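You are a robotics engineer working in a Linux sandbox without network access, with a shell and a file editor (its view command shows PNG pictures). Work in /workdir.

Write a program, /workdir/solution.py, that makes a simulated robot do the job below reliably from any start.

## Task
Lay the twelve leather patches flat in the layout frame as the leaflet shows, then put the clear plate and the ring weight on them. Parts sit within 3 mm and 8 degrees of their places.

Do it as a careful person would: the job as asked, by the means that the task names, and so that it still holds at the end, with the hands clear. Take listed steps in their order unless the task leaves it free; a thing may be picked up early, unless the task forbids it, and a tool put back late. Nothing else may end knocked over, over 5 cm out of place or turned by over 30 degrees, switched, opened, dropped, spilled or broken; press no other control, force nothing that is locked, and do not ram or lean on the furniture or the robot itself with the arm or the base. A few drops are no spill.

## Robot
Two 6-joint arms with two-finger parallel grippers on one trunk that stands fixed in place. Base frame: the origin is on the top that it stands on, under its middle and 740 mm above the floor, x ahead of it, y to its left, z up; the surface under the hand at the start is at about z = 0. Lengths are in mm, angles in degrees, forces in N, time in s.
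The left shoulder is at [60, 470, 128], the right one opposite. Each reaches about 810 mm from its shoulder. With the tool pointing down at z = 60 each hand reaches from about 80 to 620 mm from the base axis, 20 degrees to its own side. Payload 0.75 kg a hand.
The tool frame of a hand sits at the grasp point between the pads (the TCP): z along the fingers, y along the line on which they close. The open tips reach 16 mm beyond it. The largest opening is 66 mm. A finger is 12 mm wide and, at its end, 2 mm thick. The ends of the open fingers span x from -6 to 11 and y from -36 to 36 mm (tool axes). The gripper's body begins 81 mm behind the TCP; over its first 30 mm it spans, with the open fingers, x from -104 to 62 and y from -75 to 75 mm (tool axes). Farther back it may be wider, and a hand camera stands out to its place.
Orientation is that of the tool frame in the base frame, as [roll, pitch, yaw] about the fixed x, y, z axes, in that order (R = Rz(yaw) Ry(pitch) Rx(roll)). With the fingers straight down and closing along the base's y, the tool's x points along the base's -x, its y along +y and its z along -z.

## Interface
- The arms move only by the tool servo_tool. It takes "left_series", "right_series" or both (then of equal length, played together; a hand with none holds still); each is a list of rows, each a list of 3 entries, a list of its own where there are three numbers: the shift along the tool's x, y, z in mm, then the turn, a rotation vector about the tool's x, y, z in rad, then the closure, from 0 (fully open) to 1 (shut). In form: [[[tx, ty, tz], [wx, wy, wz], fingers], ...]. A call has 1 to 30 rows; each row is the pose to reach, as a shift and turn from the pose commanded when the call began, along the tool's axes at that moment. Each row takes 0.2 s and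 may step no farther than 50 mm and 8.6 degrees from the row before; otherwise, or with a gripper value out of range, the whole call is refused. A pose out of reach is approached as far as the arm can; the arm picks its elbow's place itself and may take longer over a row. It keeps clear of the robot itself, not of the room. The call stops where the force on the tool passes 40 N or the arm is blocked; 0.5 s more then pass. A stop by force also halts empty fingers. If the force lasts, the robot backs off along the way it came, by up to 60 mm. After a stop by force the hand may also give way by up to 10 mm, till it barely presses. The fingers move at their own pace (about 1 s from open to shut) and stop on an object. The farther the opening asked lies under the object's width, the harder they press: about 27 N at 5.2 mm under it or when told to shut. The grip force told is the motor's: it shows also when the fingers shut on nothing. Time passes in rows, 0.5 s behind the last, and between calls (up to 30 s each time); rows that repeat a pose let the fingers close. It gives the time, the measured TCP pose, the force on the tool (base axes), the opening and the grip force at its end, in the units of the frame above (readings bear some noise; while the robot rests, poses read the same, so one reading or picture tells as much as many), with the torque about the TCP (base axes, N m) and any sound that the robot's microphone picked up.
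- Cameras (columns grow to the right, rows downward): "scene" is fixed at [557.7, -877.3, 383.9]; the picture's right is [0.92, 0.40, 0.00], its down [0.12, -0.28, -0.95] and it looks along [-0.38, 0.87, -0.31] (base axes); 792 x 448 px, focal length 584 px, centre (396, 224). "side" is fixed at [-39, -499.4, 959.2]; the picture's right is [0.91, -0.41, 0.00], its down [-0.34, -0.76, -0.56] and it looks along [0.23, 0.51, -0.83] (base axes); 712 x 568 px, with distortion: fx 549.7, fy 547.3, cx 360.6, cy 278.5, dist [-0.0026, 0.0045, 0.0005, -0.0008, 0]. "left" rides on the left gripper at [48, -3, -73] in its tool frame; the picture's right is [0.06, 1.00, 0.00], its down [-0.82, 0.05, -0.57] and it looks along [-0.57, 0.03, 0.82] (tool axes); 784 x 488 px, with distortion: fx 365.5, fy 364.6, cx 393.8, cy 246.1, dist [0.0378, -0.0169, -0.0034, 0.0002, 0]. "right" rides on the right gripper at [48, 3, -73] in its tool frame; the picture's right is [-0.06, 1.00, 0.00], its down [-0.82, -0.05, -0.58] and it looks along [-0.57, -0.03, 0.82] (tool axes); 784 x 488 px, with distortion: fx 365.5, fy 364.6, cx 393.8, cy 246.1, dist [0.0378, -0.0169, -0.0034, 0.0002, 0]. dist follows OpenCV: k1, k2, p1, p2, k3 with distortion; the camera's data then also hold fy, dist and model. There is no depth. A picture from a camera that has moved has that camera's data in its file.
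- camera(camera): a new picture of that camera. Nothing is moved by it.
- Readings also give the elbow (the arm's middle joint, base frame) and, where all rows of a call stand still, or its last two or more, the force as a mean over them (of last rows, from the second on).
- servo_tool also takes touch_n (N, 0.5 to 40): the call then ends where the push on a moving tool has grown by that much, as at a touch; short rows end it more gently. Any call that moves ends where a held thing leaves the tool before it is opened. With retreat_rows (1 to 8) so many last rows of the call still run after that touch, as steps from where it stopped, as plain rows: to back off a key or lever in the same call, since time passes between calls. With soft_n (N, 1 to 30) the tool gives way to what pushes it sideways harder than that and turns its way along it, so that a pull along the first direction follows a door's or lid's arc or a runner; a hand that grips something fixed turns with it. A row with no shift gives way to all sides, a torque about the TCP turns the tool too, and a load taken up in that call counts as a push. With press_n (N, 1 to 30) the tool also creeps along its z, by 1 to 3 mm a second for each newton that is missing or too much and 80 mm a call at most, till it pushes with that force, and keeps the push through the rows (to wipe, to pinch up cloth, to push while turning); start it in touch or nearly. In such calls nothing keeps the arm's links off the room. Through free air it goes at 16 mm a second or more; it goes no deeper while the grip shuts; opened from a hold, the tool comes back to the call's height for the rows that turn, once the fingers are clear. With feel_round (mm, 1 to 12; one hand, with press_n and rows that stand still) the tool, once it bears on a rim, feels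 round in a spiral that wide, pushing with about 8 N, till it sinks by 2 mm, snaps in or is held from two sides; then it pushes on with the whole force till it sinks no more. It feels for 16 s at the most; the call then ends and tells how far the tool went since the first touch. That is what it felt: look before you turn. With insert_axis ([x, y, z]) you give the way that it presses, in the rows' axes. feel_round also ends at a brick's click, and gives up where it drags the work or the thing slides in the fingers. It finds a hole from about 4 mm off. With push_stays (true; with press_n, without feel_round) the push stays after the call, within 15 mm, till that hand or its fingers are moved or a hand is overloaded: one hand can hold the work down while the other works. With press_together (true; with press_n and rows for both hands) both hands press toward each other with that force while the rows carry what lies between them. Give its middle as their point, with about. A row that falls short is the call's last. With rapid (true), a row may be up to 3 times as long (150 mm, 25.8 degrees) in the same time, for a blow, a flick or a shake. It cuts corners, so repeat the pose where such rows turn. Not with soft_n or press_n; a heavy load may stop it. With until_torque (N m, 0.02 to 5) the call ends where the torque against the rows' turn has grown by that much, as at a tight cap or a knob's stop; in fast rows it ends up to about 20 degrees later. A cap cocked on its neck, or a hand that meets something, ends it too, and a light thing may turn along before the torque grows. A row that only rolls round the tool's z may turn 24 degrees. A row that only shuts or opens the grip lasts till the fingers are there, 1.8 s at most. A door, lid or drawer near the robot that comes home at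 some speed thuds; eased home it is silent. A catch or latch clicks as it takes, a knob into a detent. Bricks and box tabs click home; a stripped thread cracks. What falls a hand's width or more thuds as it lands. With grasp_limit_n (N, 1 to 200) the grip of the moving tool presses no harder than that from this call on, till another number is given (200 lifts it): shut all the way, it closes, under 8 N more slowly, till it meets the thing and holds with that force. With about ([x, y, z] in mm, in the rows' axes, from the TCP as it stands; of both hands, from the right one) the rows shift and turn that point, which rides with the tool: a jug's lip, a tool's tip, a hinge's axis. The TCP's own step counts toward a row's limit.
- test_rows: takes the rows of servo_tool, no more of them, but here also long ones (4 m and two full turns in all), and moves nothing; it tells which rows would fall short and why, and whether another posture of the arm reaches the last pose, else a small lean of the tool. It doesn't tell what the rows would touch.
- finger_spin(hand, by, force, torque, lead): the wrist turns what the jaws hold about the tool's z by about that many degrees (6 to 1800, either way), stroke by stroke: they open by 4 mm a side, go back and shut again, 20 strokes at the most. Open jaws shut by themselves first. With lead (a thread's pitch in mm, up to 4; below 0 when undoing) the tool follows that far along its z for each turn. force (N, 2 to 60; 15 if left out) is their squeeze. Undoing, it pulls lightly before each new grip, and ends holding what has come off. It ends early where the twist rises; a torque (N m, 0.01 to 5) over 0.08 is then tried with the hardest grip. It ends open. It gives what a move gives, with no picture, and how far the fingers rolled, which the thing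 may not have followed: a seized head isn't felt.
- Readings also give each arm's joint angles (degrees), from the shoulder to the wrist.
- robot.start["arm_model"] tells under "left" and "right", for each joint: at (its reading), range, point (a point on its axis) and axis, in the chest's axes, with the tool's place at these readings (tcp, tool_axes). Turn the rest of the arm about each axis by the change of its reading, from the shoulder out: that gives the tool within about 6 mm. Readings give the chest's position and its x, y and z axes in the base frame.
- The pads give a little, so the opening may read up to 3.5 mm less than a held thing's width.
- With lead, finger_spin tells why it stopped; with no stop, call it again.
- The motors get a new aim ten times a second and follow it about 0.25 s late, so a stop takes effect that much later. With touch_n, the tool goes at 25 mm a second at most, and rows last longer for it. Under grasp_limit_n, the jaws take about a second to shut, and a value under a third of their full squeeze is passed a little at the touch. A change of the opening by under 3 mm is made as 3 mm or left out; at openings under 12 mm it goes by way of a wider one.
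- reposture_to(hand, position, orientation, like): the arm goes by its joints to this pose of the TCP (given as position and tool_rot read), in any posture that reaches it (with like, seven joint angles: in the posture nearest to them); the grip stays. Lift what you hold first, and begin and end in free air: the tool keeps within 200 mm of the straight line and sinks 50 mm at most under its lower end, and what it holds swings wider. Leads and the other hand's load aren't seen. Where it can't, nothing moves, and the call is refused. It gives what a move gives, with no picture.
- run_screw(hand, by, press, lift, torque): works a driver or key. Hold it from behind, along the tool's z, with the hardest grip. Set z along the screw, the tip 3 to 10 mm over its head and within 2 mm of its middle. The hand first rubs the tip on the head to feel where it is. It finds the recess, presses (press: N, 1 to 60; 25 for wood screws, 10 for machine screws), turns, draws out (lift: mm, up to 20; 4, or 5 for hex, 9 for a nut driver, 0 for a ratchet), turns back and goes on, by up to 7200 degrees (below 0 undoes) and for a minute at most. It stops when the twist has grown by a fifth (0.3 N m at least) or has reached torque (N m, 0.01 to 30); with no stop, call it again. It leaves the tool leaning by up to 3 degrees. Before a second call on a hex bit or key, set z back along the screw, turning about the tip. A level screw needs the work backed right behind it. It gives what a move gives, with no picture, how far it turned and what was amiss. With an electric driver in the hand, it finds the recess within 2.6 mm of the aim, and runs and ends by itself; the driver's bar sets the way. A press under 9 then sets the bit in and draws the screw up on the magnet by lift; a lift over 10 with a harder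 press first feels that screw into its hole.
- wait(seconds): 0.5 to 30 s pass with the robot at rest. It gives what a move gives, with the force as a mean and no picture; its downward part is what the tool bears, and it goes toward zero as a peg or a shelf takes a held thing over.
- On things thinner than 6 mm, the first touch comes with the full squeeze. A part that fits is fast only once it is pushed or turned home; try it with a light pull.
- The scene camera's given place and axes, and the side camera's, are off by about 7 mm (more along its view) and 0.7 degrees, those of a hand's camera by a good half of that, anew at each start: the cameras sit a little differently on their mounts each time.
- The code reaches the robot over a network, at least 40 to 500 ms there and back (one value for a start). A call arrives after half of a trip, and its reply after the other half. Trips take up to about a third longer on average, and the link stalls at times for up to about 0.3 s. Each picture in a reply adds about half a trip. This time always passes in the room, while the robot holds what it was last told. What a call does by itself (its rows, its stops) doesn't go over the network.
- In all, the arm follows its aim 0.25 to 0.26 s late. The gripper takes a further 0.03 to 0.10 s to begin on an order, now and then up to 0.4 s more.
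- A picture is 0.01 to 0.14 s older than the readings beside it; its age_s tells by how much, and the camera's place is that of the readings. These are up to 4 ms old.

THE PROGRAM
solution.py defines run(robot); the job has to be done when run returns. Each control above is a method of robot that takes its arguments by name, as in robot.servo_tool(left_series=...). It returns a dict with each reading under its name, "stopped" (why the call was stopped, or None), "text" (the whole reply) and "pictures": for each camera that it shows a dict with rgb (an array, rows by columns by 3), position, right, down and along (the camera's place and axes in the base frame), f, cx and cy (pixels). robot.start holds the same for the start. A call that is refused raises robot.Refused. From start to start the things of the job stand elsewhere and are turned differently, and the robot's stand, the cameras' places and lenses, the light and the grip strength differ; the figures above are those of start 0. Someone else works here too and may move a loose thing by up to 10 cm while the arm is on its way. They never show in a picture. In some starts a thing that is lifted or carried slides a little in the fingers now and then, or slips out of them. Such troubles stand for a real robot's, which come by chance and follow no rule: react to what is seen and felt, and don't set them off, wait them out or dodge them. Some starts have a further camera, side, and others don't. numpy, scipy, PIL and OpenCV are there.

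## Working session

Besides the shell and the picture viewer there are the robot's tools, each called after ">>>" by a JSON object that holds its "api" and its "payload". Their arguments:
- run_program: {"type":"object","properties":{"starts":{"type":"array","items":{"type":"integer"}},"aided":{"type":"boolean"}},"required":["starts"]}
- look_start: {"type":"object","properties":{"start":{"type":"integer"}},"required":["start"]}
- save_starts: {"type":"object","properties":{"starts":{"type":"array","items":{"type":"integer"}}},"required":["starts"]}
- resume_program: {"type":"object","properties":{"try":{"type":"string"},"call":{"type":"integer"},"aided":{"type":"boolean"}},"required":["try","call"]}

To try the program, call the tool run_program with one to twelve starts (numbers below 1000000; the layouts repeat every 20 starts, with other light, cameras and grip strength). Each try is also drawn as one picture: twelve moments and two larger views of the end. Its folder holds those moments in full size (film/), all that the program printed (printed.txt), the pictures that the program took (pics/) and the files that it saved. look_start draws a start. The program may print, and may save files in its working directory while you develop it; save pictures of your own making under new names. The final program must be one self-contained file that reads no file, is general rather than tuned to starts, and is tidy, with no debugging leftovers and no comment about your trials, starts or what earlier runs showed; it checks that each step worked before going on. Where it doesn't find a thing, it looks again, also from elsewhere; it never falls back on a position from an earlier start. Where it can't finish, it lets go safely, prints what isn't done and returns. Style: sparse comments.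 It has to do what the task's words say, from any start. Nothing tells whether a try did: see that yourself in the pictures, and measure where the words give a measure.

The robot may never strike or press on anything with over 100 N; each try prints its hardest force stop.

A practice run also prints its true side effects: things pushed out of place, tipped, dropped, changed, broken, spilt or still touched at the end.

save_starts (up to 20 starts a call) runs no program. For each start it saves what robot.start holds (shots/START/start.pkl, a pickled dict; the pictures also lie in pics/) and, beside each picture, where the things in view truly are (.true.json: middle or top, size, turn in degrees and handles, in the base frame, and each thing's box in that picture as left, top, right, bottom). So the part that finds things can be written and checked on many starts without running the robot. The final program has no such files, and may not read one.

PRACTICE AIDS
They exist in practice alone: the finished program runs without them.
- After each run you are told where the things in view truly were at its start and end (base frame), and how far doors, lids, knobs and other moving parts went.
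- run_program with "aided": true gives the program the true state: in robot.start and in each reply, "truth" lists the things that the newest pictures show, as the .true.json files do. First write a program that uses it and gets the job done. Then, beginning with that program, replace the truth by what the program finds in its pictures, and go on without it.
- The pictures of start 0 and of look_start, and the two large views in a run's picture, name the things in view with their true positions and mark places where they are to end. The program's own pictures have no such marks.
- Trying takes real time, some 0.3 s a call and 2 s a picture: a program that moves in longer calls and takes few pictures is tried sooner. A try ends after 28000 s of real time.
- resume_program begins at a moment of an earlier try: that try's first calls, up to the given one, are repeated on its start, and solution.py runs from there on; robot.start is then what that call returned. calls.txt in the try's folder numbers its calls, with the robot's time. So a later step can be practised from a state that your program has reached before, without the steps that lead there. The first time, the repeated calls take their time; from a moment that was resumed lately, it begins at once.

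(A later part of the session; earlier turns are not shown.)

```bash
cd /workdir && cat src/30_arm.py
```

```text
# ---------------------------------------------------------------- the arms

SHOULDER = np.array([60., 470., 128.])
UPPER_ARM, FOREARM, HAND = np.array([59.55, 0, 300.]), 300., 199.8
UPPER_LEAN = np.arctan2(UPPER_ARM[0], UPPER_ARM[2])
STRAIGHT = UPPER_LEAN / RAD
TOOL_AXES = np.array([[0, 0, 1.], [0, 1, 0], [-1, 0, 0]])
BACK_ROOM = 103.
# An arm's errors: six joint offsets, six ways to flex, a shift of the camera, a move of the shoulder.
ARM_DOUBT = np.r_[[2.] * 6, [.9] * 6, [.35] * 3, [.15] * 3, [.8] * 3]


def forward(q, side):
    """The tool's pose at six joint angles; side is 1 for the left arm and -1 for the right one."""
    R = turn([0, 0, -side * q[0]]) @ turn([0, q[1], 0])
    elbow = SHOULDER * [1, side, 1] + R @ UPPER_ARM
    R = R @ turn([0, q[2] - 90, 0])
    wrist = elbow + R[:, 0] * FOREARM
    R = R @ turn([-side * q[3], 0, 0]) @ turn([0, q[4], 0]) @ turn([-side * q[5], 0, 0])
    return pose(wrist + R[:, 0] * HAND, R @ TOOL_AXES)


def backward(T, side):
    wrist = T[:3, 3] - T[:3, 2] * HAND - SHOULDER * [1, side, 1]
    upper, out = norm(UPPER_ARM), norm(wrist[:2])
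    bend = np.arccos(np.clip((wrist @ wrist - upper ** 2 - FOREARM ** 2) / (2 * upper * FOREARM), -1, 1))
    swing = np.arctan2(wrist[1], wrist[0]) / RAD
    lift = np.arctan2(out, wrist[2]) - np.arctan2(FOREARM * np.sin(bend), upper + FOREARM * np.cos(bend))
    M = (turn([0, 0, swing]) @ turn([0, (lift + bend) / RAD - 90, 0])).T @ T[:3, :3] @ TOOL_AXES.T
    rest = [lift - UPPER_LEAN, bend + UPPER_LEAN, -side * np.arctan2(M[1, 0], -M[2, 0]),
            np.arccos(np.clip(M[0, 0], -1, 1)), -side * np.arctan2(M[0, 1], M[0, 2])]
    return np.r_[-side * swing, np.array(rest) / RAD]


def joint_error(q, errors):
    upper, fore = np.sin(q[1] * RAD + UPPER_LEAN), np.sin((q[1] + q[2]) * RAD)
    hand = forward(np.r_[0, q[1:]], 1)[0, 2]
    flex = errors[6:12] * [upper, fore, hand, fore, hand, hand]
    return errors[:6] + [0, flex[:3].sum(), flex[3:5].sum(), 0, flex[5], 0]


def true_tool(q, side, errors):
    return pose(errors[18:21]) @ forward(q + joint_error(q, errors), side)


def lever(q):
    return norm(UPPER_ARM) * np.sin(q[1] * RAD + UPPER_LEAN) + FOREARM * np.sin((q[1] + q[2]) * RAD)


class Joints:
    """How far the aim has to lead each joint: by its sag, and by its play in the way that it turns."""

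    def __init__(self):
        self.ways = np.zeros(6)
        self.learnt = np.zeros((6, 2))
        self.P = np.tile(np.diag([.5, .1]) ** 2, (6, 1, 1))

    def lead(self, q, ways):
        play = np.array([.15, .3 + .0018 * lever(q), .4, .08, .22, .13])
        sag = np.array([0, .0025 * lever(q), .4, 0, 0, 0])
        return ways * np.maximum(play + self.learnt[:, 1], 0) + self.learnt[:, 0] - sag

    def unsettle(self, by):
        self.P += np.diag([.04 + by, .015 + by / 4]) ** 2

    def learn(self, miss):
        for j in np.flatnonzero(abs(self.ways) > .9):
            h = np.array([1, self.ways[j]])
            gain = self.P[j] @ h / (h @ self.P[j] @ h + .16 ** 2)
            self.learnt[j] = np.clip(self.learnt[j] + gain * miss[j], [-3, -.5], [3, 1])
            self.P[j] -= np.outer(gain, h @ self.P[j])


class Estimate:
    """A Kalman filter over the errors of both arms and the poses of the things."""

    def __init__(self, things):
        self.things = things
        size = len(ARM_DOUBT)
        self.errors = np.zeros(2 * size)
        self.arm_slots = {1: slice(0, size), -1: slice(size, 2 * size)}
        for i, thing in enumerate(things):
            thing.slot = slice(2 * size + 6 * i, 2 * size + 6 * i + 6)
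        self.P = np.diag(np.r_[ARM_DOUBT, ARM_DOUBT, np.ones(6 * len(things))] ** 2)

    def put(self, thing, T, doubt):
        thing.pose, thing.rest, thing.lost = T, None, False
        self.P[thing.slot], self.P[:, thing.slot] = 0, 0
        self.P[thing.slot, thing.slot] = doubt

    def loosen(self, thing, move, yaw):
        self.P[thing.slot, thing.slot] += spread(move, 0, 0, yaw)

    def effect(self, arm, point):
        """How each error of the arm shifts a point that rides with its camera."""
        H, errors, here = np.zeros((6, len(self.P))), arm.errors, pose(point)
        local = inv(arm.camera) @ here
        for i, step in enumerate(np.eye(len(errors)) * .01):
            H[:, arm.slot.start + i] = shift_between(here, arm.camera_with(errors + step) @ local) * 100
        return H

    def expect(self, arm, thing):
        H = -self.effect(arm, thing.pose[:3, 3])
        H[:, thing.slot] = np.eye(6)
        return H, H @ self.P @ H.T + arm.unmodelled

    def tension(self, arm, thing, seen):
        H, S = self.expect(arm, thing)
        give = inv(np.eye(6) + seen.info @ S)
        return H, S, give, give @ (seen.pull + seen.info @ shift_between(thing.pose, seen.pose))

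    def surprises(self, arm, thing, seen):
        _, S, _, force = self.tension(arm, thing, seen)
        return force @ S @ force > 30

    def learn(self, arm, thing, seen):
        H, _, give, force = self.tension(arm, thing, seen)
        gain = self.P @ H.T
        step = gain @ force
        self.P -= gain @ give @ seen.info @ gain.T
        self.P = (self.P + self.P.T) / 2
        self.P[arm.slot, arm.slot] += np.diag((ARM_DOUBT * .012) ** 2)
        self.errors += step[:len(self.errors)]
        for other in self.things:
            if other.pose is not None:
                other.pose = shifted(other.pose, step[other.slot])

    def reload(self, arm):
        """A change of load bends the arm anew."""
        self.P[arm.slot, arm.slot] += np.diag(np.r_[[0] * 6, [.4] * 6, [0] * 9] ** 2)


def camera_pose(picture):
    axes = np.array([picture[k] for k in ("right", "down", "along")]).T
    return pose(picture["position"], Rotation.from_matrix(axes).as_matrix())


class Arm:
    """One arm. Its poses are true ones: the readings, corrected by the estimate of its errors.

    load is the thing in its fingers, and hold the pose of that thing in the tool frame.
    """

    def __init__(self, robot, name, estimate):
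        self.robot, self.name, self.estimate = robot, name, estimate
        self.side = 1 if name == "left" else -1
        self.slot = estimate.arm_slots[self.side]
        self.read(robot.start)
        picture = robot.start["pictures"][name]
        self.mount = self.given_mount = inv(forward(self.q, self.side)) @ camera_pose(picture)
        self.wood = np.zeros(2, np.float32)
        self.unmodelled = spread(.3, .3, .1, .1)
        self.aim, self.closure, self.joints = self.q.copy(), 0., Joints()
        self.load = self.hold = self.held_opening = self.known = None

    def read(self, reply):
        R = Rotation.from_euler("xyz", reply[self.name + "_tool_rot"], degrees=True).as_matrix()
        self.q = backward(pose(reply[self.name + "_position"], R), self.side)
        self.opening = reply[self.name + "_gripper_width"]
        self.elbow = reply[self.name + "_joint angles"][3]

    @property
    def errors(self):
        return self.estimate.errors[self.slot]

    @property
    def tool(self):
        return true_tool(self.q, self.side, self.errors)

    def camera_with(self, errors):
        return true_tool(self.q, self.side, errors) @ shifted(self.mount, errors[12:18])

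    @property
    def camera(self):
        key = self.errors.tobytes(), self.mount.tobytes(), self.q.tobytes()
        if self.known is None or self.known[0] != key:
            self.known = key, self.camera_with(self.errors)
        return self.known[1]

    def joints_for(self, T):
        true = q = backward(pose(-self.errors[18:21]) @ T, self.side)
        for _ in range(3):
            q = true - joint_error(q, self.errors)
        return q

    def strain(self, T, lift=0., bend=36.):
        """How awkward it is to hold the tool at T and up to lift above it; infinite where it is out of reach."""
        for q in (self.joints_for(raised(T, lift)), self.joints_for(T)):
            if not (q[2] > bend and 12 < q[4] < 120 and abs(q[3]) < 80 and abs(q[5]) < 166):
                return np.inf
        return abs(q[5]) / 40 + abs(q[3]) / 4 + max(50 - q[2], 0) / 3

    def lowest(self, T):
        """The height of the lowest point of the fingers and their load, with the tool at T."""
        points = [tip_corners(T, self.opening)]
        if self.load:
            points.append(carry(T @ self.hold, np.c_[self.load.corners, np.zeros(len(self.load.corners))]))
        return np.vstack(points)[:, 2].min()

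    def at_height(self, T, z):
        return raised(T, z - self.lowest(T))

    def within_reach(self, T):
        inward = -unit(np.r_[T[:2, 3] - SHOULDER[:2] * [1, self.side], 0])
        while self.joints_for(T)[2] < 40:
            T = pose(5 * inward) @ T
        return T

    def off_the_wall(self, T):
        """T, leaned as far as needed to keep the upper arm from swinging out behind the shoulder."""
        outward = unit(np.r_[T[:2, 3] - SHOULDER[:2] * [1, self.side], 0])
        for _ in range(60):
            swing, lift = self.joints_for(T)[:2] * RAD
            if (20 - UPPER_ARM[2] * np.sin(lift)) * np.sin(swing) + 30 * np.cos(swing) < BACK_ROOM:
                break
            T = shifted(T, np.r_[0, 0, 0, np.cross([0, 0, .5], outward)])
        return T

    def send(self, aims, **options):
        origin = inv(forward(self.aim, self.side))
        rows = [origin @ forward(q, self.side) for q in aims]
        rows = [[T[:3, 3].tolist(), (turn_of(T[:3, :3]) * RAD).tolist(), self.closure] for T in rows]
        reply = self.robot.servo_tool(**{self.name + "_series": rows}, **options)
        self.read(reply)
        self.aim = aims[-1]
        if reply["stopped"]:
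            self.aim = self.q.copy()
            self.joints.unsettle(1.)
            raise Trouble("%s arm: %s" % (self.name, reply["stopped"]))

    def follow(self, path, ways=None, touching=False):
        """Run through joint angles, aiming beyond them by the play and the sag of the joints."""
        ways, last, aims = self.joints.ways if ways is None else ways, self.q, [self.aim]
        self.joints.unsettle(.012 * abs(path[-1] - self.q)[:5].max())
        for q in path:
            ways = np.clip(ways + (q - last) / .05, -1, 1)
            aim, last = q + self.joints.lead(q, ways), q
            gap = shift_between(forward(aims[-1], self.side), forward(aim, self.side))
            parts = int(max(norm(gap[:3]) / 45, norm(gap[3:]) / 8)) + 1
            aims += list(np.linspace(aims[-1], aim, parts + 1)[1:])
        for i in range(1, len(aims), 30):
            self.send(aims[i:i + 30])
        self.joints.ways = ways
        if not touching:
            self.joints.learn(last - self.q)

    def go_to(self, q):
        """Set the aim anew, in absolute terms."""
        goal = forward(q, self.side)
        angles = Rotation.from_matrix(goal[:3, :3]).as_euler("xyz", degrees=True)
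        self.read(self.robot.reposture_to(hand=self.name, position=goal[:3, 3].tolist(), orientation=angles.tolist()))
        self.aim = q

    def fold(self):
        """Bend a stretched arm. Its elbow gives way in the right direction only while it is lowered briskly."""
        swing, slant, roll = self.q[0], self.q[1] + (self.q[2] - STRAIGHT) / 2, self.q[5]

        def posture(lower, bend):
            lift, elbow = slant + lower - bend / 2, STRAIGHT + bend
            return np.array([swing, lift, elbow, 0, 180 - lift - elbow, roll])

        for attempt in range(10):
            with suppress(Trouble):
                if self.elbow < STRAIGHT + 2:
                    self.send([posture(0, 0)] * min(attempt, 4) + [posture(4, 0), posture(8, 3), posture(9, 8)])
                    self.go_to(posture(8, 8))
                if self.elbow > STRAIGHT + 1:
                    self.send([posture(4, 12), posture(6, 24), posture(6, 34)])
            if self.elbow > STRAIGHT + 15:
                return
            self.go_to(posture(0, 6))
        raise Trouble("the %s arm stays stretched" % self.name)

    def move(self, *goals, step=28., touching=False):
        """Straight lines through the goals, the wrist rolling by the way that is open to it."""
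        path, here, q0 = [], self.tool, self.q
        for goal in goals:
            if np.isinf(self.strain(goal, bend=27)):
                raise Trouble("the %s arm cannot reach %s" % (self.name, goal[:3, 3].round()))
            q1 = self.joints_for(goal)
            lean = np.cross(here[:3, 2], goal[:3, 2])
            lean = lean * np.arcsin(min(norm(lean), 1)) / max(norm(lean), 1e-9) / RAD
            turning = norm(lean) + abs(q1[5] - q0[5] - q1[0] + q0[0]) + abs(q1[3] - q0[3]) / 2
            count = int(max(norm(goal[:3, 3] - here[:3, 3]) / step, turning / 5, abs(q1 - q0).max() / 6)) + 1
            for part in np.arange(1, count + 1) / count:
                q = self.joints_for(self.off_the_wall(shifted(here, np.r_[goal[:3, 3] - here[:3, 3], lean] * part)))
                path.append(np.r_[q[:5], q0[5] + (q1[5] - q0[5]) * part])
            here, q0 = goal, q1
        self.follow(path, touching=touching)

    def descend(self, goal, slack):
        """Go down to the goal, bearing only lightly on whatever the hand meets there."""
        for beyond in (.5, 2, 3.5):
            self.move(raised(goal, -beyond), step=8., touching=True)
            if self.tool[2, 3] - goal[2, 3] < slack:
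                return
        raise Trouble("the %s hand met something on its way down" % self.name)

    def settle(self, goal, across=1., height=1., angle=1., tries=8, point=TIPS):
        """Correct by the readings till a point of the tool is at its place in the goal."""
        for attempt in range(tries + 1):
            miss = shift_between(self.tool @ pose(point), goal @ pose(point))
            if norm(miss[:2]) < across and abs(miss[2]) < height and abs(miss[5]) < angle and norm(miss[3:5]) < 1.2:
                return True
            if attempt == tries:
                return False
            q = self.by_wrist(miss, point)
            rest = shift_between(true_tool(q, self.side, self.errors) @ pose(point), goal @ pose(point))
            if abs(rest[2]) > height or norm(rest[3:5]) > 1:
                q = self.joints_for(goal)
            self.follow([np.where(abs(q - self.q) < .06, self.q, q)], np.zeros(6))

    def by_wrist(self, miss, point):
        """Joint angles that mend a small miss with the wrist alone, which is finer than the arm."""
        here = self.tool @ pose(point)
        J = [shift_between(here, true_tool(self.q + e, self.side, self.errors) @ pose(point)) for e in np.eye(6)[3:] * .1]
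        return self.q + np.r_[0, 0, 0, .1 * np.linalg.solve(np.array(J).T[[0, 1, 5]], miss[[0, 1, 5]])]

    def grip(self, opening, **options):
        self.closure = float(np.clip(1 - opening / FULL_OPENING, 0, 1))
        self.send([self.aim] * 2, **options)

    def look(self):
        picture = self.robot.camera(camera=self.name)["pictures"][self.name]
        self.q = backward(camera_pose(picture) @ inv(self.given_mount), self.side)
        return View(picture, self)

    def set_load(self, thing, hold=None):
        if (thing or self.load).heavy:
            self.joints.unsettle(.4)
            self.estimate.reload(self)
        self.load, self.hold, self.held_opening = thing, hold, self.opening
```

```bash
cd /workdir && cat src/40_table.py src/50_job.py
```

```text
# ---------------------------------------------------------------- getting about and finding things

CARRY_Z, POST_CLEAR_Z = 55., 94.
PARK = (250., 390., 140.)
TOUR = [(x, y) for x in (330, 230, 440, 110) for y in (-70, 70, -230, 230, -380, 390)]


class Table:
    """The arms, and what is known of the things on the table."""

    def __init__(self, robot):
        self.robot = robot
        self.patches = [Patch(column, row) for column in range(4) for row in range(3)]
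        self.frame, self.plate, self.ring = Frame(self.patches), Plate(), Ring()
        self.parts = [*self.patches, self.plate, self.ring]
        self.estimate = Estimate([self.frame, *self.parts])
        self.arms = [Arm(robot, name, self.estimate) for name in ("right", "left")]
        self.pedestals = []

    def place_of(self, thing):
        if thing.rest is not None:
            return self.frame.pose @ thing.rest
        return None if thing.lost else thing.pose

    def obstacles(self, but=None):
        """The footprint and top height of everything that is known to stand about."""
        blocks = [(circle(PEDESTAL_RADIUS, 8, p), PEDESTAL_Z) for p in self.pedestals]
        for thing in (self.frame, *self.parts):
            T = self.place_of(thing)
            if thing is not but and T is not None:
                blocks += [(footprint(T, corners), T[2, 3] + top) for corners, top in thing.blocks()]
        return blocks

    def clear_height(self, arm, a, b):
        way = np.linspace(a[:2, 3], b[:2, 3], 30)
        reach = 75 + (norm(arm.load.corners, axis=1).max() if arm.load else 0)
        near = [top for corners, top in self.obstacles() if room_inside(corners, way).max() > -reach]
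        return max(CARRY_Z, max(near, default=0) + 13)

    def travel(self, arm, goal):
        """Up, across above all that stands in the way, and down."""
        here = arm.tool
        z = self.clear_height(arm, here, goal)
        if arm.lowest(here) < z - 6:
            arm.move(arm.at_height(here, z), step=14.)
        if arm.lowest(goal) < z - 3:
            arm.move(arm.at_height(goal, z))
        arm.move(goal, step=14. if arm.lowest(goal) < z - 3 else 28.)

    def park(self, arm):
        if arm.tool[1, 3] * arm.side < PARK[1] - 30 or arm.lowest(arm.tool) < CARRY_Z + 30:
            self.travel(arm, hand_pose(np.multiply(PARK, [1, arm.side, 1])))

    def use(self, arm):
        for other in self.arms:
            if other is not arm:
                self.park(other)

    def look(self, arm):
        """A picture with the arm's load blanked out, once its place in the fingers is measured anew."""
        view = arm.look()
        if not arm.load:
            return view
        for doubt, reaches in ((spread(1, 1, 1.5, 2), (8, 4, 3)), (spread(4, 4, 8, 10), (30, 16, 8, 4, 3))):
            seen = track(view, arm.load, arm.tool @ arm.hold, doubt, reaches)
            if arm.load.fits(seen):
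                arm.hold = inv(arm.tool) @ seen.pose
                return view.without(arm.load, seen.pose)
        raise Unseen("the %s is not seen in the hand" % arm.load.name)

    def look_down(self, arm, x, y):
        """A wide view. It is taken from lower down far out on the right, where the tray hangs."""
        self.use(arm)
        self.travel(arm, arm.within_reach(hand_pose([x, y, 105 if x > 340 and y < -120 else 150], 0, -12)))
        return self.look(arm)

    def accept(self, view, thing, seen):
        """Learn from a sighting. Gives the thing's pose as this picture shows it."""
        local = inv(view.camera) @ seen.pose
        self.estimate.learn(view.arm, thing, seen)
        return view.camera @ local

    def sight(self, view, thing):
        """Follow a thing from where it should be; if it is not about there, it is lost."""
        doubt = self.estimate.expect(view.arm, thing)[1]
        for slack, reaches in ((0, (10, 4, 3)), (1, (26, 12, 5, 3))):
            seen = track(view, thing, thing.pose, doubt + slack * spread(5, 1, .5, 4), reaches)
            if thing.fits(seen):
                if self.estimate.surprises(view.arm, thing, seen):
                    self.estimate.loosen(thing, 10, 5)
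                return self.accept(view, thing, seen)
        thing.lost = True
        raise Trouble("the %s is not where it was" % thing.name)

    def detect(self, view, thing, centre, z=None):
        """The best sighting of a thing round the centre. Without z it may lie higher or lower, and tilted."""
        others = [self.place_of(p) for p in self.patches if p is not thing and thing in self.patches]
        taken = [T[:2, 3] for T in others if T is not None]
        doubt, reaches = (spread(8, 8, 4, 4), (12, 6, 4, 3)) if z is None else (spread(3, 2, .5, 4), (6, 3, 3))
        if thing is self.plate:
            guesses = search_plate(view, thing, centre, 180)
        elif z is None:
            guesses = search(view, thing, thing.usual_z, centre, 180, (.92, .96, 1, 1.04, 1.08))
        else:
            guesses = search(view, thing, z, centre, 180, (1,))
        trials = [track(view, thing, T, doubt, reaches) for T in guesses if all(norm(T[:2, 3] - p) > 8 for p in taken)]
        trials = [seen for seen in trials if thing.fits(seen) and seen.share > thing.least_share + .22]
        return max(trials, key=lambda seen: seen.agree, default=None)

    def adopt(self, view, thing, seen, z=None):
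        """Take a thing that was found anew into the estimate."""
        if thing is self.frame:
            z = 0.
        if thing.pose is None or thing is not self.frame or self.estimate.surprises(view.arm, thing, seen):
            T = level([*seen.pose[:2, 3], seen.pose[2, 3] if z is None else z], yaw_of(seen.pose))
            self.estimate.put(thing, T, spread(50, 8, 4, 20) if z is None else spread(50, .2, .05, 20))
        thing.lost = False
        self.accept(view, thing, seen)

    def spot(self, view, thing, centre):
        seen = self.detect(view, thing, centre)
        if seen:
            self.adopt(view, thing, seen)
        return bool(seen)

    def find(self, thing):
        """Look for a thing round its last place, then all over the table."""
        nearby = [] if thing.pose is None else thing.pose[:2, 3] + [[25, 0], [90, 0], [-45, 0], [25, 80], [25, -80]]
        for x, y in [*nearby, *TOUR]:
            arm = self.arms[int(y > 0)]
            if self.spot(self.look_down(arm, max(x, 110), y), thing, (x, y)):
                return
        raise Missing("the %s is not to be found" % thing.name)

    def wake(self, arm):
        if arm.elbow < STRAIGHT + 15:
            arm.fold()
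        arm.go_to(arm.aim)
        arm.mount = find_mount(self.robot.start["pictures"][arm.name], arm)

    def calibrate(self, arm):
        """Views of the frame from three sides tell how the arm truly stands."""
        for x, y in ((300, 20), (380, 20), (220, 20), (300, 130), (300, -90)):
            view = self.look_down(arm, x, y)
            arm.wood = view.wood()
            if self.spot(view, self.frame, (x, y)):
                break
        else:
            raise Missing("the %s arm does not see the layout frame" % arm.name)
        for place, yaw in (((0, 0, 75), 0), ((0, 110 * arm.side, 90), -50 * arm.side)):
            self.travel(arm, arm.within_reach(hand_pose(carry(self.frame.pose, place), yaw)))
            self.sight(self.look(arm), self.frame)

    def survey(self, arm):
        """Find the parts on this arm's side."""
        for x in (240, 330, 440):
            centre = (x, 270 * arm.side + 40)
            view = self.look_down(arm, *centre)
            trials = [(self.detect(view, p, centre, PEDESTAL_Z), p) for p in self.patches if p.lost and x < 400]
            for seen, patch in sorted([t for t in trials if t[0]], key=lambda t: -t[0].agree):
                if all(norm(seen.pose[:2, 3] - p) > 20 for p in self.pedestals):
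                    self.adopt(view, patch, seen, PEDESTAL_Z)
                    self.pedestals.append(patch.pose[:2, 3])
            for thing in (self.plate, self.ring):
                if thing.lost and x > 300:
                    self.spot(view, thing, centre)


# ---------------------------------------------------------------- the job

RELAY_COST = 40.


def resting(T):
    return level(T[:3, 3], yaw_of(T)) if tilt_of(T) < 3 else T


class Job(Table):
    def seats(self, part):
        """The poses in the frame that are right for a part."""
        return [self.plate.rest @ seat if part is self.ring else seat for seat in part.seats]

    def free_spot(self, part):
        """A place on the bare table that both arms reach, to hand a part over; None if there is none."""
        spots = np.array([[x, y] for x in range(40, 470, 10) for y in range(-150, 160, 10)], float)
        radius = norm(part.corners, axis=1).max()
        room = np.min([*[-room_inside(corners, spots) - radius - 12 for corners, _ in self.obstacles(part)],
                       *[norm(spots - p, axis=1) - radius - 62 for p in self.pedestals],
                       *[565 - norm(spots - SHOULDER[:2] * [1, side], axis=1) for side in (1, -1)],
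                       norm(spots, axis=1) - radius - 75], 0)
        return spots[room.argmax()] if room.max() > -8 else None

    def grasp_pose(self, part, grip, obstacles):
        """The tool's pose for a grip, raised till the fingertips clear what is under them, and by how much."""
        T = resting(part.pose) @ grip.tool
        tips = tip_corners(T, grip.width + grip.play)
        under = [top for corners, top in obstacles if room_inside(corners, tips[:, :2]).max() > -grip.play / 8]
        floor = max(under + [part.pose[2, 3] if part.pose[2, 3] < BOARD_Z + 3 else BOARD_Z])
        by = max(floor + .5 - tips[:, 2].min(), 0)
        return raised(T, by), by

    def plan(self, part):
        """The arm and the grip that best take a part to its seat, or else to where the other arm can."""
        seats = [self.frame.pose @ seat for seat in self.seats(part)]
        spot, obstacles, options = self.free_spot(part), self.obstacles(part), []
        for grip in part.grips:
            start, by = self.grasp_pose(part, grip, obstacles)
            for arm in self.arms:
                cost = grip.cost + arm.strain(start, part.lift) + 8 * by + 50 * max(by - 3.6, 0)
                if np.isfinite(cost):
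                    options.append((cost, arm, grip))
        relay = RELAY_COST if spot is not None and norm(part.pose[:2, 3] - spot) > 50 else np.inf
        best = (np.inf, None, None)
        for cost, arm, grip in sorted(options, key=lambda option: option[0]):
            if cost < best[0]:
                cost += min(relay, *[arm.strain(seat @ grip.tool, part.lift) for seat in seats])
                best = min(best, (cost, arm, grip), key=lambda option: option[0])
        if best[1] is None:
            raise Missing("the %s is out of reach" % part.name)
        return best[1:]

    def fetch(self, part):
        arm, grip = self.plan(part)
        self.use(arm)
        arm.closure = 1 - (grip.width + grip.play) / FULL_OPENING
        hover = resting(part.pose) @ grip.tool
        self.travel(arm, arm.at_height(hover, self.clear_height(arm, hover, hover)))
        before = part.pose
        self.sight(self.look(arm), part)
        if abs(shift_between(before, part.pose)).max() > 8:
            raise Trouble("the %s lies elsewhere than it seemed" % part.name)
        grip.cost += 15
        for above, across in ((part.height + 5 if part is not self.plate else 20, 3), (2.5, grip.play / 6)):
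            goal = arm.off_the_wall(self.grasp_pose(part, grip, self.obstacles(part))[0])
            arm.move(raised(goal, above), step=12.)
            if not arm.settle(raised(goal, above), across, 2., 2., tries=20):
                raise Trouble("the hand does not come to rest at the %s" % part.name)
            if above > 3:
                self.sight(self.look(arm), part)
        arm.descend(goal, 1.)
        hold = inv(arm.tool) @ resting(part.pose)
        arm.grip(0, grasp_limit_n=part.squeeze)
        arm.set_load(part, hold @ np.eye(4))
        arm.hold[1, 3] += (inv(grip.tool) - hold)[1, 3]
        part.lost = True
        if abs(arm.opening - grip.width + 2) > 6:
            raise Unseen("the grip on the %s is %.0f mm wide" % (part.name, arm.opening))
        grip.cost -= 15
        arm.move(arm.at_height(arm.tool, self.clear_height(arm, arm.tool, arm.tool)), step=12.)

    def release(self, arm, play):
        """Let go, and draw the fingers straight up."""
        part, T = arm.load, arm.tool @ arm.hold
        arm.grip(arm.opening + play)
        arm.set_load(None)
        self.estimate.put(part, T, spread(3, 3, 2, 4))
        arm.move(raised(arm.tool, 8), arm.at_height(arm.tool, self.clear_height(arm, arm.tool, arm.tool)), step=12.)

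    def set_down(self, arm):
        """Put the load on the bare table."""
        part, spot = arm.load, self.free_spot(arm.load)
        if spot is None:
            raise Missing("there is no room to put down the %s" % part.name)
        yaw = yaw_of(self.frame.pose)
        goals = [(level([*spot, 0], yaw + turned) @ inv(arm.hold), abs(turned) / 4) for turned in range(-165, 181, 15)]
        goal = min(goals, key=lambda g: arm.strain(g[0], CARRY_Z, 30) + g[1])[0]
        goal = arm.at_height(goal, 0 if part.heavy else 1)
        self.travel(arm, raised(goal, 9))
        arm.settle(raised(goal, 4), 4, 2, 4)
        arm.descend(goal, 1.)
        self.release(arm, 14)
        self.estimate.put(part, level([*part.pose[:2, 3], 0], yaw_of(part.pose)), spread(4, .2, .05, 5))

    def line_up(self, arm, seat):
        """Bring the load exactly over its seat, as the camera shows them both. Gives the tool's pose for the seat."""
        part = arm.load
        across, angle = (.8, .4) if part.heavy else (.6, .7)
        for _ in range(9):
            T = self.sight(self.look(arm), self.frame) @ seat
            goal, point = arm.at_height(T @ inv(arm.hold), T[2, 3] + part.poise), arm.hold[:3, 3]
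            miss = shift_between(arm.tool @ arm.hold, goal @ arm.hold)
            if norm(miss[:2]) < across and abs(miss[2]) < 1.8 and abs(miss[5]) < angle and norm(miss[3:5]) < 1.5:
                return T @ inv(arm.hold)
            if norm(miss[:2]) > 15:
                self.travel(arm, raised(goal, part.lift - part.poise))
            elif norm(miss[:3]) > 9 or norm(miss[:2]) > 3:
                arm.move(raised(goal, 5), step=10.)
            else:
                arm.settle(goal, across * .65, 1.3, angle * .6, tries=16, point=point)
        raise Trouble("the %s does not line up" % part.name)

    def thread(self, arm, goal):
        """Lower the load over the pins or the post."""
        part, hold = arm.load, arm.hold
        for height in np.arange(part.poise - 11, 4, -12):
            arm.descend(raised(goal, height), 3.)
            if height > part.poise - 12:
                self.look(arm)
                slid = shift_between(hold, arm.hold)
                if norm(slid[:3]) > 3 or norm(slid[3:5]) > 2:
                    raise Trouble("the %s caught on its way down" % part.name)
        arm.descend(raised(goal, -2), 3.5)

    def deliver(self, arm):
        part = arm.load
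        self.use(arm)
        strain, seat = min(((arm.strain(self.frame.pose @ seat @ inv(arm.hold), part.lift, 31), seat)
                            for seat in self.seats(part)), key=lambda option: option[0])
        if np.isinf(strain):
            self.look(arm)
            return self.set_down(arm)
        goal = self.frame.pose @ seat @ inv(arm.hold)
        self.travel(arm, arm.at_height(goal, self.clear_height(arm, goal, goal)))
        goal = self.line_up(arm, seat)
        if part.heavy:
            self.thread(arm, goal)
        self.release(arm, 20 if part.heavy else 4.5)
        part.pose = self.frame.pose @ seat

    def hover_over(self, part):
        """Bring a camera over a part, unless one is there."""
        goal = hand_pose([*part.pose[:2, 3], part.pose[2, 3] + part.lift + 25 * part.heavy], yaw_of(self.frame.pose))
        for arm in self.arms:
            if norm(carry(arm.tool, TIPS)[:2] - part.pose[:2, 3]) < 25:
                return arm
        arm = self.arms[int(part.pose[1, 3] > 0)]
        self.use(arm)
        self.travel(arm, arm.within_reach(goal))
        return arm

    def nudge(self, arm, patch, T, seat):
        """Slide a patch that rides on a rib into its cell, under the shut fingertips."""
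        corner = patch.corners[patch.room(inv(self.frame.pose) @ T).argmin()]
        start, end = (carry(P, [*corner * .35, patch.height]) for P in (T, seat))
        way = np.r_[(end - start)[:2], 0]
        goal = pose(start, arm.tool[:3, :3]) @ pose(-TIPS)
        arm.closure = 1.
        arm.move(raised(goal, 8), step=12.)
        arm.settle(raised(goal, 3), 3, 1.5, 5)
        arm.descend(raised(goal, -1.5), 2.5)
        arm.move(pose(way + unit(way) - [0, 0, 2.5]) @ goal, step=1., touching=True)
        arm.move(arm.at_height(arm.tool, CARRY_Z), step=12.)
        arm.grip(FULL_OPENING)

    def check(self, part, seat):
        """Look at a part that is about at its seat. It counts as laid only if it lies well."""
        arm = self.hover_over(part)
        view = self.look(arm)
        frame = self.sight(view.without(part, part.pose), self.frame)
        guess = frame @ inv(self.frame.pose) @ part.pose
        seen = track(view, part, guess, spread(1.5, 1, 2, 3), (12, 5, 3, 3))
        if not part.fits(seen):
            part.lost = True
            raise Trouble("the %s is not seen in the frame" % part.name)
        rest = inv(frame) @ seen.pose
        if part.lies_well(rest):
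            part.rest = rest
            return
        self.estimate.put(part, seen.pose, spread(1, 1, 1.5, 2))
        part.misfits += 1
        if not part.heavy and part.misfits % 4:
            self.nudge(arm, part, seen.pose, frame @ seat)

    def near_seat(self, part):
        for seat in self.seats(part):
            miss = shift_between(self.frame.pose @ seat, part.pose)
            if norm(miss[:2]) < 7 and abs(miss[2]) < 6 and (abs(miss[5]) < 10 or part is self.ring):
                return seat

    def step(self, part):
        """Do whatever comes next for a part."""
        holder = next((arm for arm in self.arms if arm.load is part), None)
        if self.frame.lost:
            self.find(self.frame)
        elif holder:
            self.deliver(holder)
        elif part.lost:
            self.find(part)
        elif self.near_seat(part) is not None and (part.misfits == 0 or not part.heavy and part.misfits % 4):
            self.check(part, self.near_seat(part))
        else:
            self.fetch(part)
            part.misfits = 0

    def recover(self, trouble):
        """Find out what the hands still hold. A load that is held badly is put down."""
        for arm in self.arms:
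            if arm.load:
                arm.read(self.robot.wait(seconds=.5))
                if arm.opening < max(arm.held_opening - 10, 8):
                    part, T = arm.load, arm.tool @ arm.hold
                    arm.set_load(None)
                    part.pose = T
                    arm.grip(FULL_OPENING)
                elif isinstance(trouble, Unseen):
                    self.let_go(arm)

    def let_go(self, arm):
        part = arm.load
        if arm.lowest(arm.tool) < part.pose[2, 3] + 5 and norm((arm.tool @ arm.hold - part.pose)[:2, 3]) < 15:
            self.release(arm, 10)
        else:
            self.set_down(arm)
        part.lost = True

    def bring(self, part):
        for _ in range(30):
            if part.rest is not None:
                return
            try:
                self.step(part)
            except Missing:
                raise
            except Trouble as trouble:
                print("again:", trouble)
                with suppress(Trouble):
                    self.recover(trouble)
        raise Missing("the %s could not be laid" % part.name)

    def review(self):
        """One look at all that is laid. Gives the parts that have to be seen to again."""
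        x, y = self.frame.pose[:2, 3]
        arm = self.arms[int(y > 0)]
        self.use(arm)
        arm.closure = 0.
        self.travel(arm, arm.within_reach(hand_pose([x + 45, y, 125], 0, -12)))
        view = self.look(arm)
        frame = self.sight(view, self.frame)
        amiss = []
        for patch in self.patches:
            seen = track(view, patch, frame @ patch.rest, spread(.5, .3, .5, 1), (5, 3))
            if not patch.fits(seen) or norm((inv(frame) @ seen.pose - patch.rest)[:2, 3]) > 1.2:
                amiss.append(patch)
        return amiss

    def work(self):
        for arm in self.arms:
            self.wake(arm)
        for arm in self.arms:
            self.calibrate(arm)
            self.survey(arm)
        for thing in (self.plate, self.ring):
            if thing.lost:
                self.find(thing)
        for patch in self.patches:
            self.bring(patch)
        for patch in self.review():
            self.estimate.put(patch, self.frame.pose @ patch.rest, spread(2, 1, 1, 3))
            patch.misfits = 0
            self.bring(patch)
        self.bring(self.plate)
        self.bring(self.ring)


def run(robot):
    job = Job(robot)
    try:
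        job.work()
    except Trouble as trouble:
        print("stopped:", trouble)
    for arm in job.arms:
        with suppress(Trouble):
            if arm.load:
                job.let_go(arm)
            job.park(arm)
    undone = [part.name for part in job.parts if part.rest is None]
    print("not done: " + ", ".join(undone) if undone else "done")
```

```bash
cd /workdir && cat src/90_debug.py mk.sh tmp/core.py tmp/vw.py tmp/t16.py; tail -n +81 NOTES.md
```

```text
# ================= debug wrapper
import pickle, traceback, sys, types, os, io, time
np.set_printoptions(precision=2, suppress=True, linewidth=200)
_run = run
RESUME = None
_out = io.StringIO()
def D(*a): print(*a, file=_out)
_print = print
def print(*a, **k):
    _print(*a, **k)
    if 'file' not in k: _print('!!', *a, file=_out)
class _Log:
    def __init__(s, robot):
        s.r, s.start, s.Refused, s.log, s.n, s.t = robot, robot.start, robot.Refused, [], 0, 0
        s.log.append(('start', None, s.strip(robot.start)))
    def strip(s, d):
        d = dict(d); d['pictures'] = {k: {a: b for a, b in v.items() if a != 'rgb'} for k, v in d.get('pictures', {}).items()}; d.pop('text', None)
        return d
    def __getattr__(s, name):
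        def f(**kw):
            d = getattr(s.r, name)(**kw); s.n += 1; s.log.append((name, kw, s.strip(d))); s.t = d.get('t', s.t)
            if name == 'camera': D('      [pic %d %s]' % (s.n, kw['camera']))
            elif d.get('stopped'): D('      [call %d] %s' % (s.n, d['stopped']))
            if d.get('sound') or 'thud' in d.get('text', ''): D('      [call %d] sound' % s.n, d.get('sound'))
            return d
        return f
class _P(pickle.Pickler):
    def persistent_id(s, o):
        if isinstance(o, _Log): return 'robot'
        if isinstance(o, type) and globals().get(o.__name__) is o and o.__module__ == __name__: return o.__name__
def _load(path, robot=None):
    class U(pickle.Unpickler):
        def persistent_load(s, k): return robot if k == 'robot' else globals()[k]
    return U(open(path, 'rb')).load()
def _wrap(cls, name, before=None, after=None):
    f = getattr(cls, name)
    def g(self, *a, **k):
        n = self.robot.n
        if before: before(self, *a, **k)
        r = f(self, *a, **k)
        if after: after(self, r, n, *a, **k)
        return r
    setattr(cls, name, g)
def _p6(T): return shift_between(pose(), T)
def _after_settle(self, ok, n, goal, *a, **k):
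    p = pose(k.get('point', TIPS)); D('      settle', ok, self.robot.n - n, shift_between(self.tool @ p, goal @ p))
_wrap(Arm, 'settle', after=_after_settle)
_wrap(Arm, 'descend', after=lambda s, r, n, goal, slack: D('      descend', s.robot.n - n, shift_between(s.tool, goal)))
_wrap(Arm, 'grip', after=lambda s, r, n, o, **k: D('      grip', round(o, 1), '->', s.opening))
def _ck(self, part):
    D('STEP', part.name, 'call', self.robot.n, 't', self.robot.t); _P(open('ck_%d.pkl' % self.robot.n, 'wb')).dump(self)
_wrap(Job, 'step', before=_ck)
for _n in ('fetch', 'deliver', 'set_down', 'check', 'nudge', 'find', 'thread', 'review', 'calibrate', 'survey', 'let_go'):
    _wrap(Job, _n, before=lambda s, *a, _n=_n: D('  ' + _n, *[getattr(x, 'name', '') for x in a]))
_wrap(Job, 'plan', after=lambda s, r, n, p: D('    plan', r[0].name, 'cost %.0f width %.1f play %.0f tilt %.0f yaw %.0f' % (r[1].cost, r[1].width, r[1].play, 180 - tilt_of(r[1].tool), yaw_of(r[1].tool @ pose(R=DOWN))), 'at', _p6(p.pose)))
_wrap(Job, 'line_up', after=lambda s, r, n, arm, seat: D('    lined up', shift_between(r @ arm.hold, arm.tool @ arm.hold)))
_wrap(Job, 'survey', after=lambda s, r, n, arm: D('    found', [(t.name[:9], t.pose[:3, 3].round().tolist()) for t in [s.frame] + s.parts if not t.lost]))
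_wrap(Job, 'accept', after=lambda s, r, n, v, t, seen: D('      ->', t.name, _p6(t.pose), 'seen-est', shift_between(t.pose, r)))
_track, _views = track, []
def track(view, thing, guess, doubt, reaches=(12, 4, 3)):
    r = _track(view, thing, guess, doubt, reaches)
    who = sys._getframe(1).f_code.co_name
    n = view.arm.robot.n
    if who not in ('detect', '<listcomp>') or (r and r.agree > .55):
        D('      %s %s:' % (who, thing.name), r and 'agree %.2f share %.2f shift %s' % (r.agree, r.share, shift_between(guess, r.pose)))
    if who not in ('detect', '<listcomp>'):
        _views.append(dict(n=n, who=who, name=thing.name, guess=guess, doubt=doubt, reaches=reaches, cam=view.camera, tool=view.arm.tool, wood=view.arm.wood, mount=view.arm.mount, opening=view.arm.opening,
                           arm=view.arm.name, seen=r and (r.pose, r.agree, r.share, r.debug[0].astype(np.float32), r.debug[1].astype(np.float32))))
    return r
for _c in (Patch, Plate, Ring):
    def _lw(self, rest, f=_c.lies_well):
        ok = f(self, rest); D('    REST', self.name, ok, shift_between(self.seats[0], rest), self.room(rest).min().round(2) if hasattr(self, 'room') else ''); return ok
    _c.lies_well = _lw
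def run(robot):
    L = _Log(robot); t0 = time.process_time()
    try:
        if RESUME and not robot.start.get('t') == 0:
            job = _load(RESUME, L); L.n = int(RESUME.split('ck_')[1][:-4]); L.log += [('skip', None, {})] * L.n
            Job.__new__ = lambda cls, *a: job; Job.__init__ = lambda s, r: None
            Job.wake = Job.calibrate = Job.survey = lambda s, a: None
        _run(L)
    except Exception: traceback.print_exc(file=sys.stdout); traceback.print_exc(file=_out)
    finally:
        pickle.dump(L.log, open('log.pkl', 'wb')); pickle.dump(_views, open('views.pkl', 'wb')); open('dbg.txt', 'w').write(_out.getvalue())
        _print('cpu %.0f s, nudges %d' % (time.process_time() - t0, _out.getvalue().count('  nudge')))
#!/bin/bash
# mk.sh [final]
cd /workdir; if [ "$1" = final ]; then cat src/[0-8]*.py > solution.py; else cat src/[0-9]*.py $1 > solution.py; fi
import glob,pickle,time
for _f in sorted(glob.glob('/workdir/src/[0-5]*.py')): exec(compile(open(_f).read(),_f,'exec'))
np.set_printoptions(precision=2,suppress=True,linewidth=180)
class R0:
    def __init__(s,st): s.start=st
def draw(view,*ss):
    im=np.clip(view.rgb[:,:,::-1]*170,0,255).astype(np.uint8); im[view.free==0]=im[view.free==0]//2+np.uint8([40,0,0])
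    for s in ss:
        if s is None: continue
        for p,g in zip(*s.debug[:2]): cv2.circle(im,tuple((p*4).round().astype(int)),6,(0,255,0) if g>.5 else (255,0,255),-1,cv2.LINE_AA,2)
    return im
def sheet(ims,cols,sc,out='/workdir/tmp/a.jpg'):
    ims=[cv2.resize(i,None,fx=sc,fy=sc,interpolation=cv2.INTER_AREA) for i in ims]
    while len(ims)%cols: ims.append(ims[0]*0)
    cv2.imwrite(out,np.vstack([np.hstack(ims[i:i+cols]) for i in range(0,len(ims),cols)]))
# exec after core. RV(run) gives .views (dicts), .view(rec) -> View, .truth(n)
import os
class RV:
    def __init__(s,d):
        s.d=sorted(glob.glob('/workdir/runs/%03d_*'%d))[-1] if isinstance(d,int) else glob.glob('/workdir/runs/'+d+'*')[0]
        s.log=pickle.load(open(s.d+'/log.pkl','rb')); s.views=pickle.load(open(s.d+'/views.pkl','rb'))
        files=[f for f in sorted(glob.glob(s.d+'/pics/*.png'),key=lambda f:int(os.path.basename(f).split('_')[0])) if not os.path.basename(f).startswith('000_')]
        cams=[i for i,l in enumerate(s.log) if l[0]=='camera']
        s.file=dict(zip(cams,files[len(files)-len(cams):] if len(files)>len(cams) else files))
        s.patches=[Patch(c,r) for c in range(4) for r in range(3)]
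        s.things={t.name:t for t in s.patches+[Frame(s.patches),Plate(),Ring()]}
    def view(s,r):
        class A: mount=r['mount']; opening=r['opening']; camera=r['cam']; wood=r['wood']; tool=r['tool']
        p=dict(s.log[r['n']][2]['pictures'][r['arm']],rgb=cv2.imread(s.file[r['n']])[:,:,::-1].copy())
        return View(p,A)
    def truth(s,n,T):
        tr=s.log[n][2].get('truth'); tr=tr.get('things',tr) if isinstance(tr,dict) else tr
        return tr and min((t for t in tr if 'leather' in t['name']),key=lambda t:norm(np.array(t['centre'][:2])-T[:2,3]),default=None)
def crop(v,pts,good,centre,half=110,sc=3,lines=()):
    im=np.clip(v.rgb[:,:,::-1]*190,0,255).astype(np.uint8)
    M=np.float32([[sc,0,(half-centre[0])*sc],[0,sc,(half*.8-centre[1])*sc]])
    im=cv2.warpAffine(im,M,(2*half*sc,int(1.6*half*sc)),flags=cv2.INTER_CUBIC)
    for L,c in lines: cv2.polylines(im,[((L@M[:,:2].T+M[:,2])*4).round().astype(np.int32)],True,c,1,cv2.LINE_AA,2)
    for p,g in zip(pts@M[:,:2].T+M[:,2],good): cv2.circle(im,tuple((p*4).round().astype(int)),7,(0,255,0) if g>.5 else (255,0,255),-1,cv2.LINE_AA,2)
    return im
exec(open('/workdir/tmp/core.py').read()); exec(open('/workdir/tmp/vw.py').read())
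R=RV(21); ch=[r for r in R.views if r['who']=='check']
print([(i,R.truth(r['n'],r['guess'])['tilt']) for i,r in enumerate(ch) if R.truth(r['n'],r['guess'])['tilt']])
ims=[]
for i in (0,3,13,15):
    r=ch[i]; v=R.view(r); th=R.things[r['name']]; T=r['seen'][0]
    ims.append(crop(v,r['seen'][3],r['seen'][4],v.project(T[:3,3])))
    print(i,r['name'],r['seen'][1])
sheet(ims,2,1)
```

```bash
cd /workdir && grep -n "REST\|lined up\|STEP\|!!\|nudge" runs/021_start4/dbg.txt | head -150
```

```text
67:STEP black patch of column 1 call 31 t 45.9
80:STEP black patch of column 1 call 40 t 56.5
88:STEP black patch of column 1 call 47 t 64.7
101:STEP black patch of column 1 call 62 t 83.4
116:    lined up [-0.07  0.35  4.51 -0.12  0.25 -0.48]
118:STEP black patch of column 1 call 84 t 102.1
124:    REST black patch of column 1 True [-0.23  0.33 -0.97 -0.31  0.44 -1.02] 1.31
125:STEP grey patch of column 1 call 85 t 102.1
138:STEP grey patch of column 1 call 93 t 110.0
153:    lined up [ 0.13 -0.47  7.32  0.2  -0.41  0.18]
155:STEP grey patch of column 1 call 116 t 128.1
161:    REST grey patch of column 1 True [ 0.62 -0.35 -0.93  0.5   0.92 -0.63] 0.58
162:STEP brown patch of column 1 call 117 t 128.1
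175:STEP brown patch of column 1 call 127 t 139.9
183:STEP brown patch of column 1 call 134 t 148.3
196:STEP brown patch of column 1 call 143 t 163.5
221:    lined up [ 0.    0.21  4.28 -0.04 -0.11  0.15]
223:STEP brown patch of column 1 call 182 t 194.2
229:    REST brown patch of column 1 True [-0.16  0.2  -0.78  0.07 -0.53 -0.79] 0.99
230:STEP red patch of column 2 call 183 t 194.2
243:STEP red patch of column 2 call 191 t 203.3
263:    lined up [-0.07  0.59  7.49  0.03 -0.24 -0.02]
265:STEP red patch of column 2 call 205 t 215.2
271:    REST red patch of column 2 False [ 0.83 -0.09  1.74  0.97  0.68  0.49] 0.6
272:  nudge left red patch of column 2  
276:STEP red patch of column 2 call 212 t 222.5
282:    REST red patch of column 2 False [-0.19  0.6   1.27  1.77  3.47  0.58] 0.65
283:  nudge left red patch of column 2  
287:STEP red patch of column 2 call 219 t 229.7
293:    REST red patch of column 2 False [ 0.6  -0.91  2.07  1.14  1.    0.17] 0.66
294:  nudge left red patch of column 2  
298:STEP red patch of column 2 call 226 t 236.9
304:    REST red patch of column 2 False [ 0.56 -1.09  1.91  0.57  0.5   0.2 ] 0.47
305:STEP red patch of column 2 call 227 t 236.9
318:STEP red patch of column 2 call 235 t 244.2
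343:    lined up [ 0.33  0.06  6.12 -0.25 -0.   -0.21]
345:STEP red patch of column 2 call 273 t 271.9
351:    REST red patch of column 2 False [-1.01 -0.62  0.94  0.77  2.7   0.74] 0.61
352:  nudge left red patch of column 2  
356:STEP red patch of column 2 call 280 t 279.3
362:    REST red patch of column 2 False [-2.08 -0.57  1.78 -0.18 -1.01 -0.1 ] 0.29
363:  nudge left red patch of column 2  
367:STEP red patch of column 2 call 288 t 288.8
373:    REST red patch of column 2 False [0.25 0.03 2.15 0.48 1.67 0.23] 1.28
374:  nudge left red patch of column 2  
378:STEP red patch of column 2 call 295 t 296.1
384:    REST red patch of column 2 False [ 0.23 -0.83  1.95  0.5   0.64  0.18] 0.7
385:STEP red patch of column 2 call 296 t 296.1
398:STEP red patch of column 2 call 304 t 303.8
413:    lined up [ 0.22  0.25  4.98  0.27 -0.08  0.03]
415:STEP red patch of column 2 call 323 t 318.2
421:    REST red patch of column 2 False [ 0.29  0.11  1.89 -0.49  0.51 -0.61] 1.03
422:  nudge left red patch of column 2  
426:STEP red patch of column 2 call 330 t 325.2
432:    REST red patch of column 2 True [-1.12 -0.75  1.33  0.44  0.44 -0.07] 0.71
433:STEP black patch of column 2 call 331 t 325.2
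446:STEP black patch of column 2 call 340 t 336.5
454:STEP black patch of column 2 call 348 t 345.5
467:STEP black patch of column 2 call 357 t 359.7
482:    lined up [-0.13  0.53  5.55  0.1   0.47 -0.3 ]
484:STEP black patch of column 2 call 369 t 369.9
490:    REST black patch of column 2 False [-0.1   0.54  1.2   1.94 -0.19 -0.35] 0.97
491:  nudge left black patch of column 2  
495:STEP black patch of column 2 call 376 t 376.9
501:    REST black patch of column 2 True [-0.52 -0.93  1.36 -0.01  0.67 -0.1 ] 0.57
502:STEP grey patch of column 2 call 377 t 376.9
515:STEP grey patch of column 2 call 385 t 388.8
530:    lined up [-0.15 -0.23  6.36  0.47  0.08  0.12]
532:STEP grey patch of column 2 call 398 t 401.0
538:    REST grey patch of column 2 False [ 1.3  -0.08  1.12 -1.77  0.36  0.46] 0.84
539:  nudge left grey patch of column 2  
543:STEP grey patch of column 2 call 405 t 408.3
549:    REST grey patch of column 2 True [ 1.26 -0.3   0.8  -1.09  0.37  0.64] 0.78
550:STEP brown patch of column 3 call 406 t 408.3
556:!! again: the brown patch of column 3 is not where it was
557:STEP brown patch of column 3 call 409 t 414.1
563:STEP brown patch of column 3 call 411 t 416.0
576:STEP brown patch of column 3 call 419 t 424.2
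591:    lined up [-0.21  0.37  6.25 -0.24 -0.13  0.34]
593:STEP brown patch of column 3 call 428 t 433.6
599:    REST brown patch of column 3 True [-0.67 -0.04  0.35 -0.92  2.24  0.04] 1.58
600:STEP red patch of column 3 call 429 t 433.6
613:STEP red patch of column 3 call 438 t 445.8
628:    lined up [ 0.41  0.15  7.12  0.64 -0.38 -0.12]
630:STEP red patch of column 3 call 448 t 454.9
636:    REST red patch of column 3 True [ 0.01 -0.08  0.64 -0.7   2.14 -1.08] 1.03
637:STEP black patch of column 3 call 449 t 454.9
650:STEP black patch of column 3 call 457 t 464.8
665:    lined up [ 0.11 -0.35  7.35 -0.44 -0.19 -0.06]
667:STEP black patch of column 3 call 482 t 487.2
673:    REST black patch of column 3 False [ 0.32 -0.44  0.69  0.16  3.34 -0.19] 1.05
674:  nudge left black patch of column 3  
678:STEP black patch of column 3 call 490 t 495.6
684:    REST black patch of column 3 False [-0.14 -0.54  1.04  0.46  5.88 -0.05] 1.05
685:  nudge left black patch of column 3  
689:STEP black patch of column 3 call 496 t 502.2
695:!! again: the black patch of column 3 is not seen in the frame
696:STEP black patch of column 3 call 497 t 502.2
703:STEP black patch of column 3 call 499 t 504.2
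709:!! again: the black patch of column 3 is not seen in the frame
710:STEP black patch of column 3 call 501 t 506.5
717:STEP black patch of column 3 call 503 t 508.4
723:!! again: the black patch of column 3 is not seen in the frame
724:STEP black patch of column 3 call 505 t 510.8
730:STEP black patch of column 3 call 507 t 512.7
736:!! again: the black patch of column 3 is not seen in the frame
737:STEP black patch of column 3 call 509 t 515.1
744:STEP black patch of column 3 call 511 t 517.0
750:    REST black patch of column 3 True [-0.27 -1.05 -2.06 -0.07  0.42 -0.07] 0.52
751:STEP black patch of column 4 call 512 t 517.0
764:STEP black patch of column 4 call 521 t 529.8
779:    lined up [0.19 0.04 7.75 0.54 0.53 0.23]
781:STEP black patch of column 4 call 541 t 546.0
787:    REST black patch of column 4 True [ 0.18 -1.21 -1.12  0.03  3.59 -0.56] 0.9
788:STEP grey patch of column 4 call 542 t 546.0
801:STEP grey patch of column 4 call 550 t 555.5
825:    lined up [ 0.53 -0.    8.45  0.   -0.34 -0.05]
827:STEP grey patch of column 4 call 572 t 573.3
833:    REST grey patch of column 4 True [ 0.66  0.45 -0.56 -0.29 -0.39 -0.2 ] 0.91
834:STEP red patch of column 4 call 573 t 573.3
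847:STEP red patch of column 4 call 582 t 584.8
881:    lined up [-0.13  0.56  7.98  0.7   0.68  0.12]
883:STEP red patch of column 4 call 628 t 620.2
889:    REST red patch of column 4 False [-1.04 -2.29  0.15  0.21  1.82 -0.5 ] -0.05
890:  nudge left red patch of column 4  
894:STEP red patch of column 4 call 636 t 628.6
901:    REST red patch of column 4 True [-0.19  0.63 -2.56 -0.12  3.05  0.48] 0.78
918:STEP black patch of column 1 call 639 t 630.2
924:    REST black patch of column 1 True [ 0.15 -1.   -1.3  -0.67  0.79 -0.45] 0.4
925:STEP red patch of column 2 call 641 t 632.5
931:    REST red patch of column 2 False [-0.78  0.3   1.28  1.47  3.36  0.22] 1.07
932:  nudge left red patch of column 2  
936:STEP red patch of column 2 call 649 t 641.0
942:    REST red patch of column 2 False [-0.36 -1.21  0.86  2.16  3.69  0.21] 0.25
943:  nudge left red patch of column 2  
947:STEP red patch of column 2 call 656 t 648.1
953:    REST red patch of column 2 False [-0.67 -1.17  1.21  1.7   3.23  0.19] 0.28
954:  nudge left red patch of column 2  
958:STEP red patch of column 2 call 663 t 655.2
964:    REST red patch of column 2 False [-0.59 -1.15  1.18  1.69  3.09  0.3 ] 0.26
965:STEP red patch of column 2 call 664 t 655.2
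978:!! again: the grip on the red patch of column 2 is 0 mm wide
980:STEP red patch of column 2 call 677 t 671.8
985:STEP red patch of column 2 call 680 t 677.7
998:!! again: the grip on the red patch of column 2 is 0 mm wide
1000:STEP red patch of column 2 call 689 t 690.1
1006:STEP red patch of column 2 call 692 t 692.7
1019:!! again: the grip on the red patch of column 2 is 0 mm wide
1021:STEP red patch of column 2 call 703 t 705.9
1026:STEP red patch of column 2 call 706 t 708.4
```

```bash
cd /workdir && python3 tmp/t16.py
```

```text
[]
0 black patch of column 1 0.9230769230769231
3 red patch of column 2 1.0
13 black patch of column 2 0.8285714285714286
15 grey patch of column 2 1.0
```

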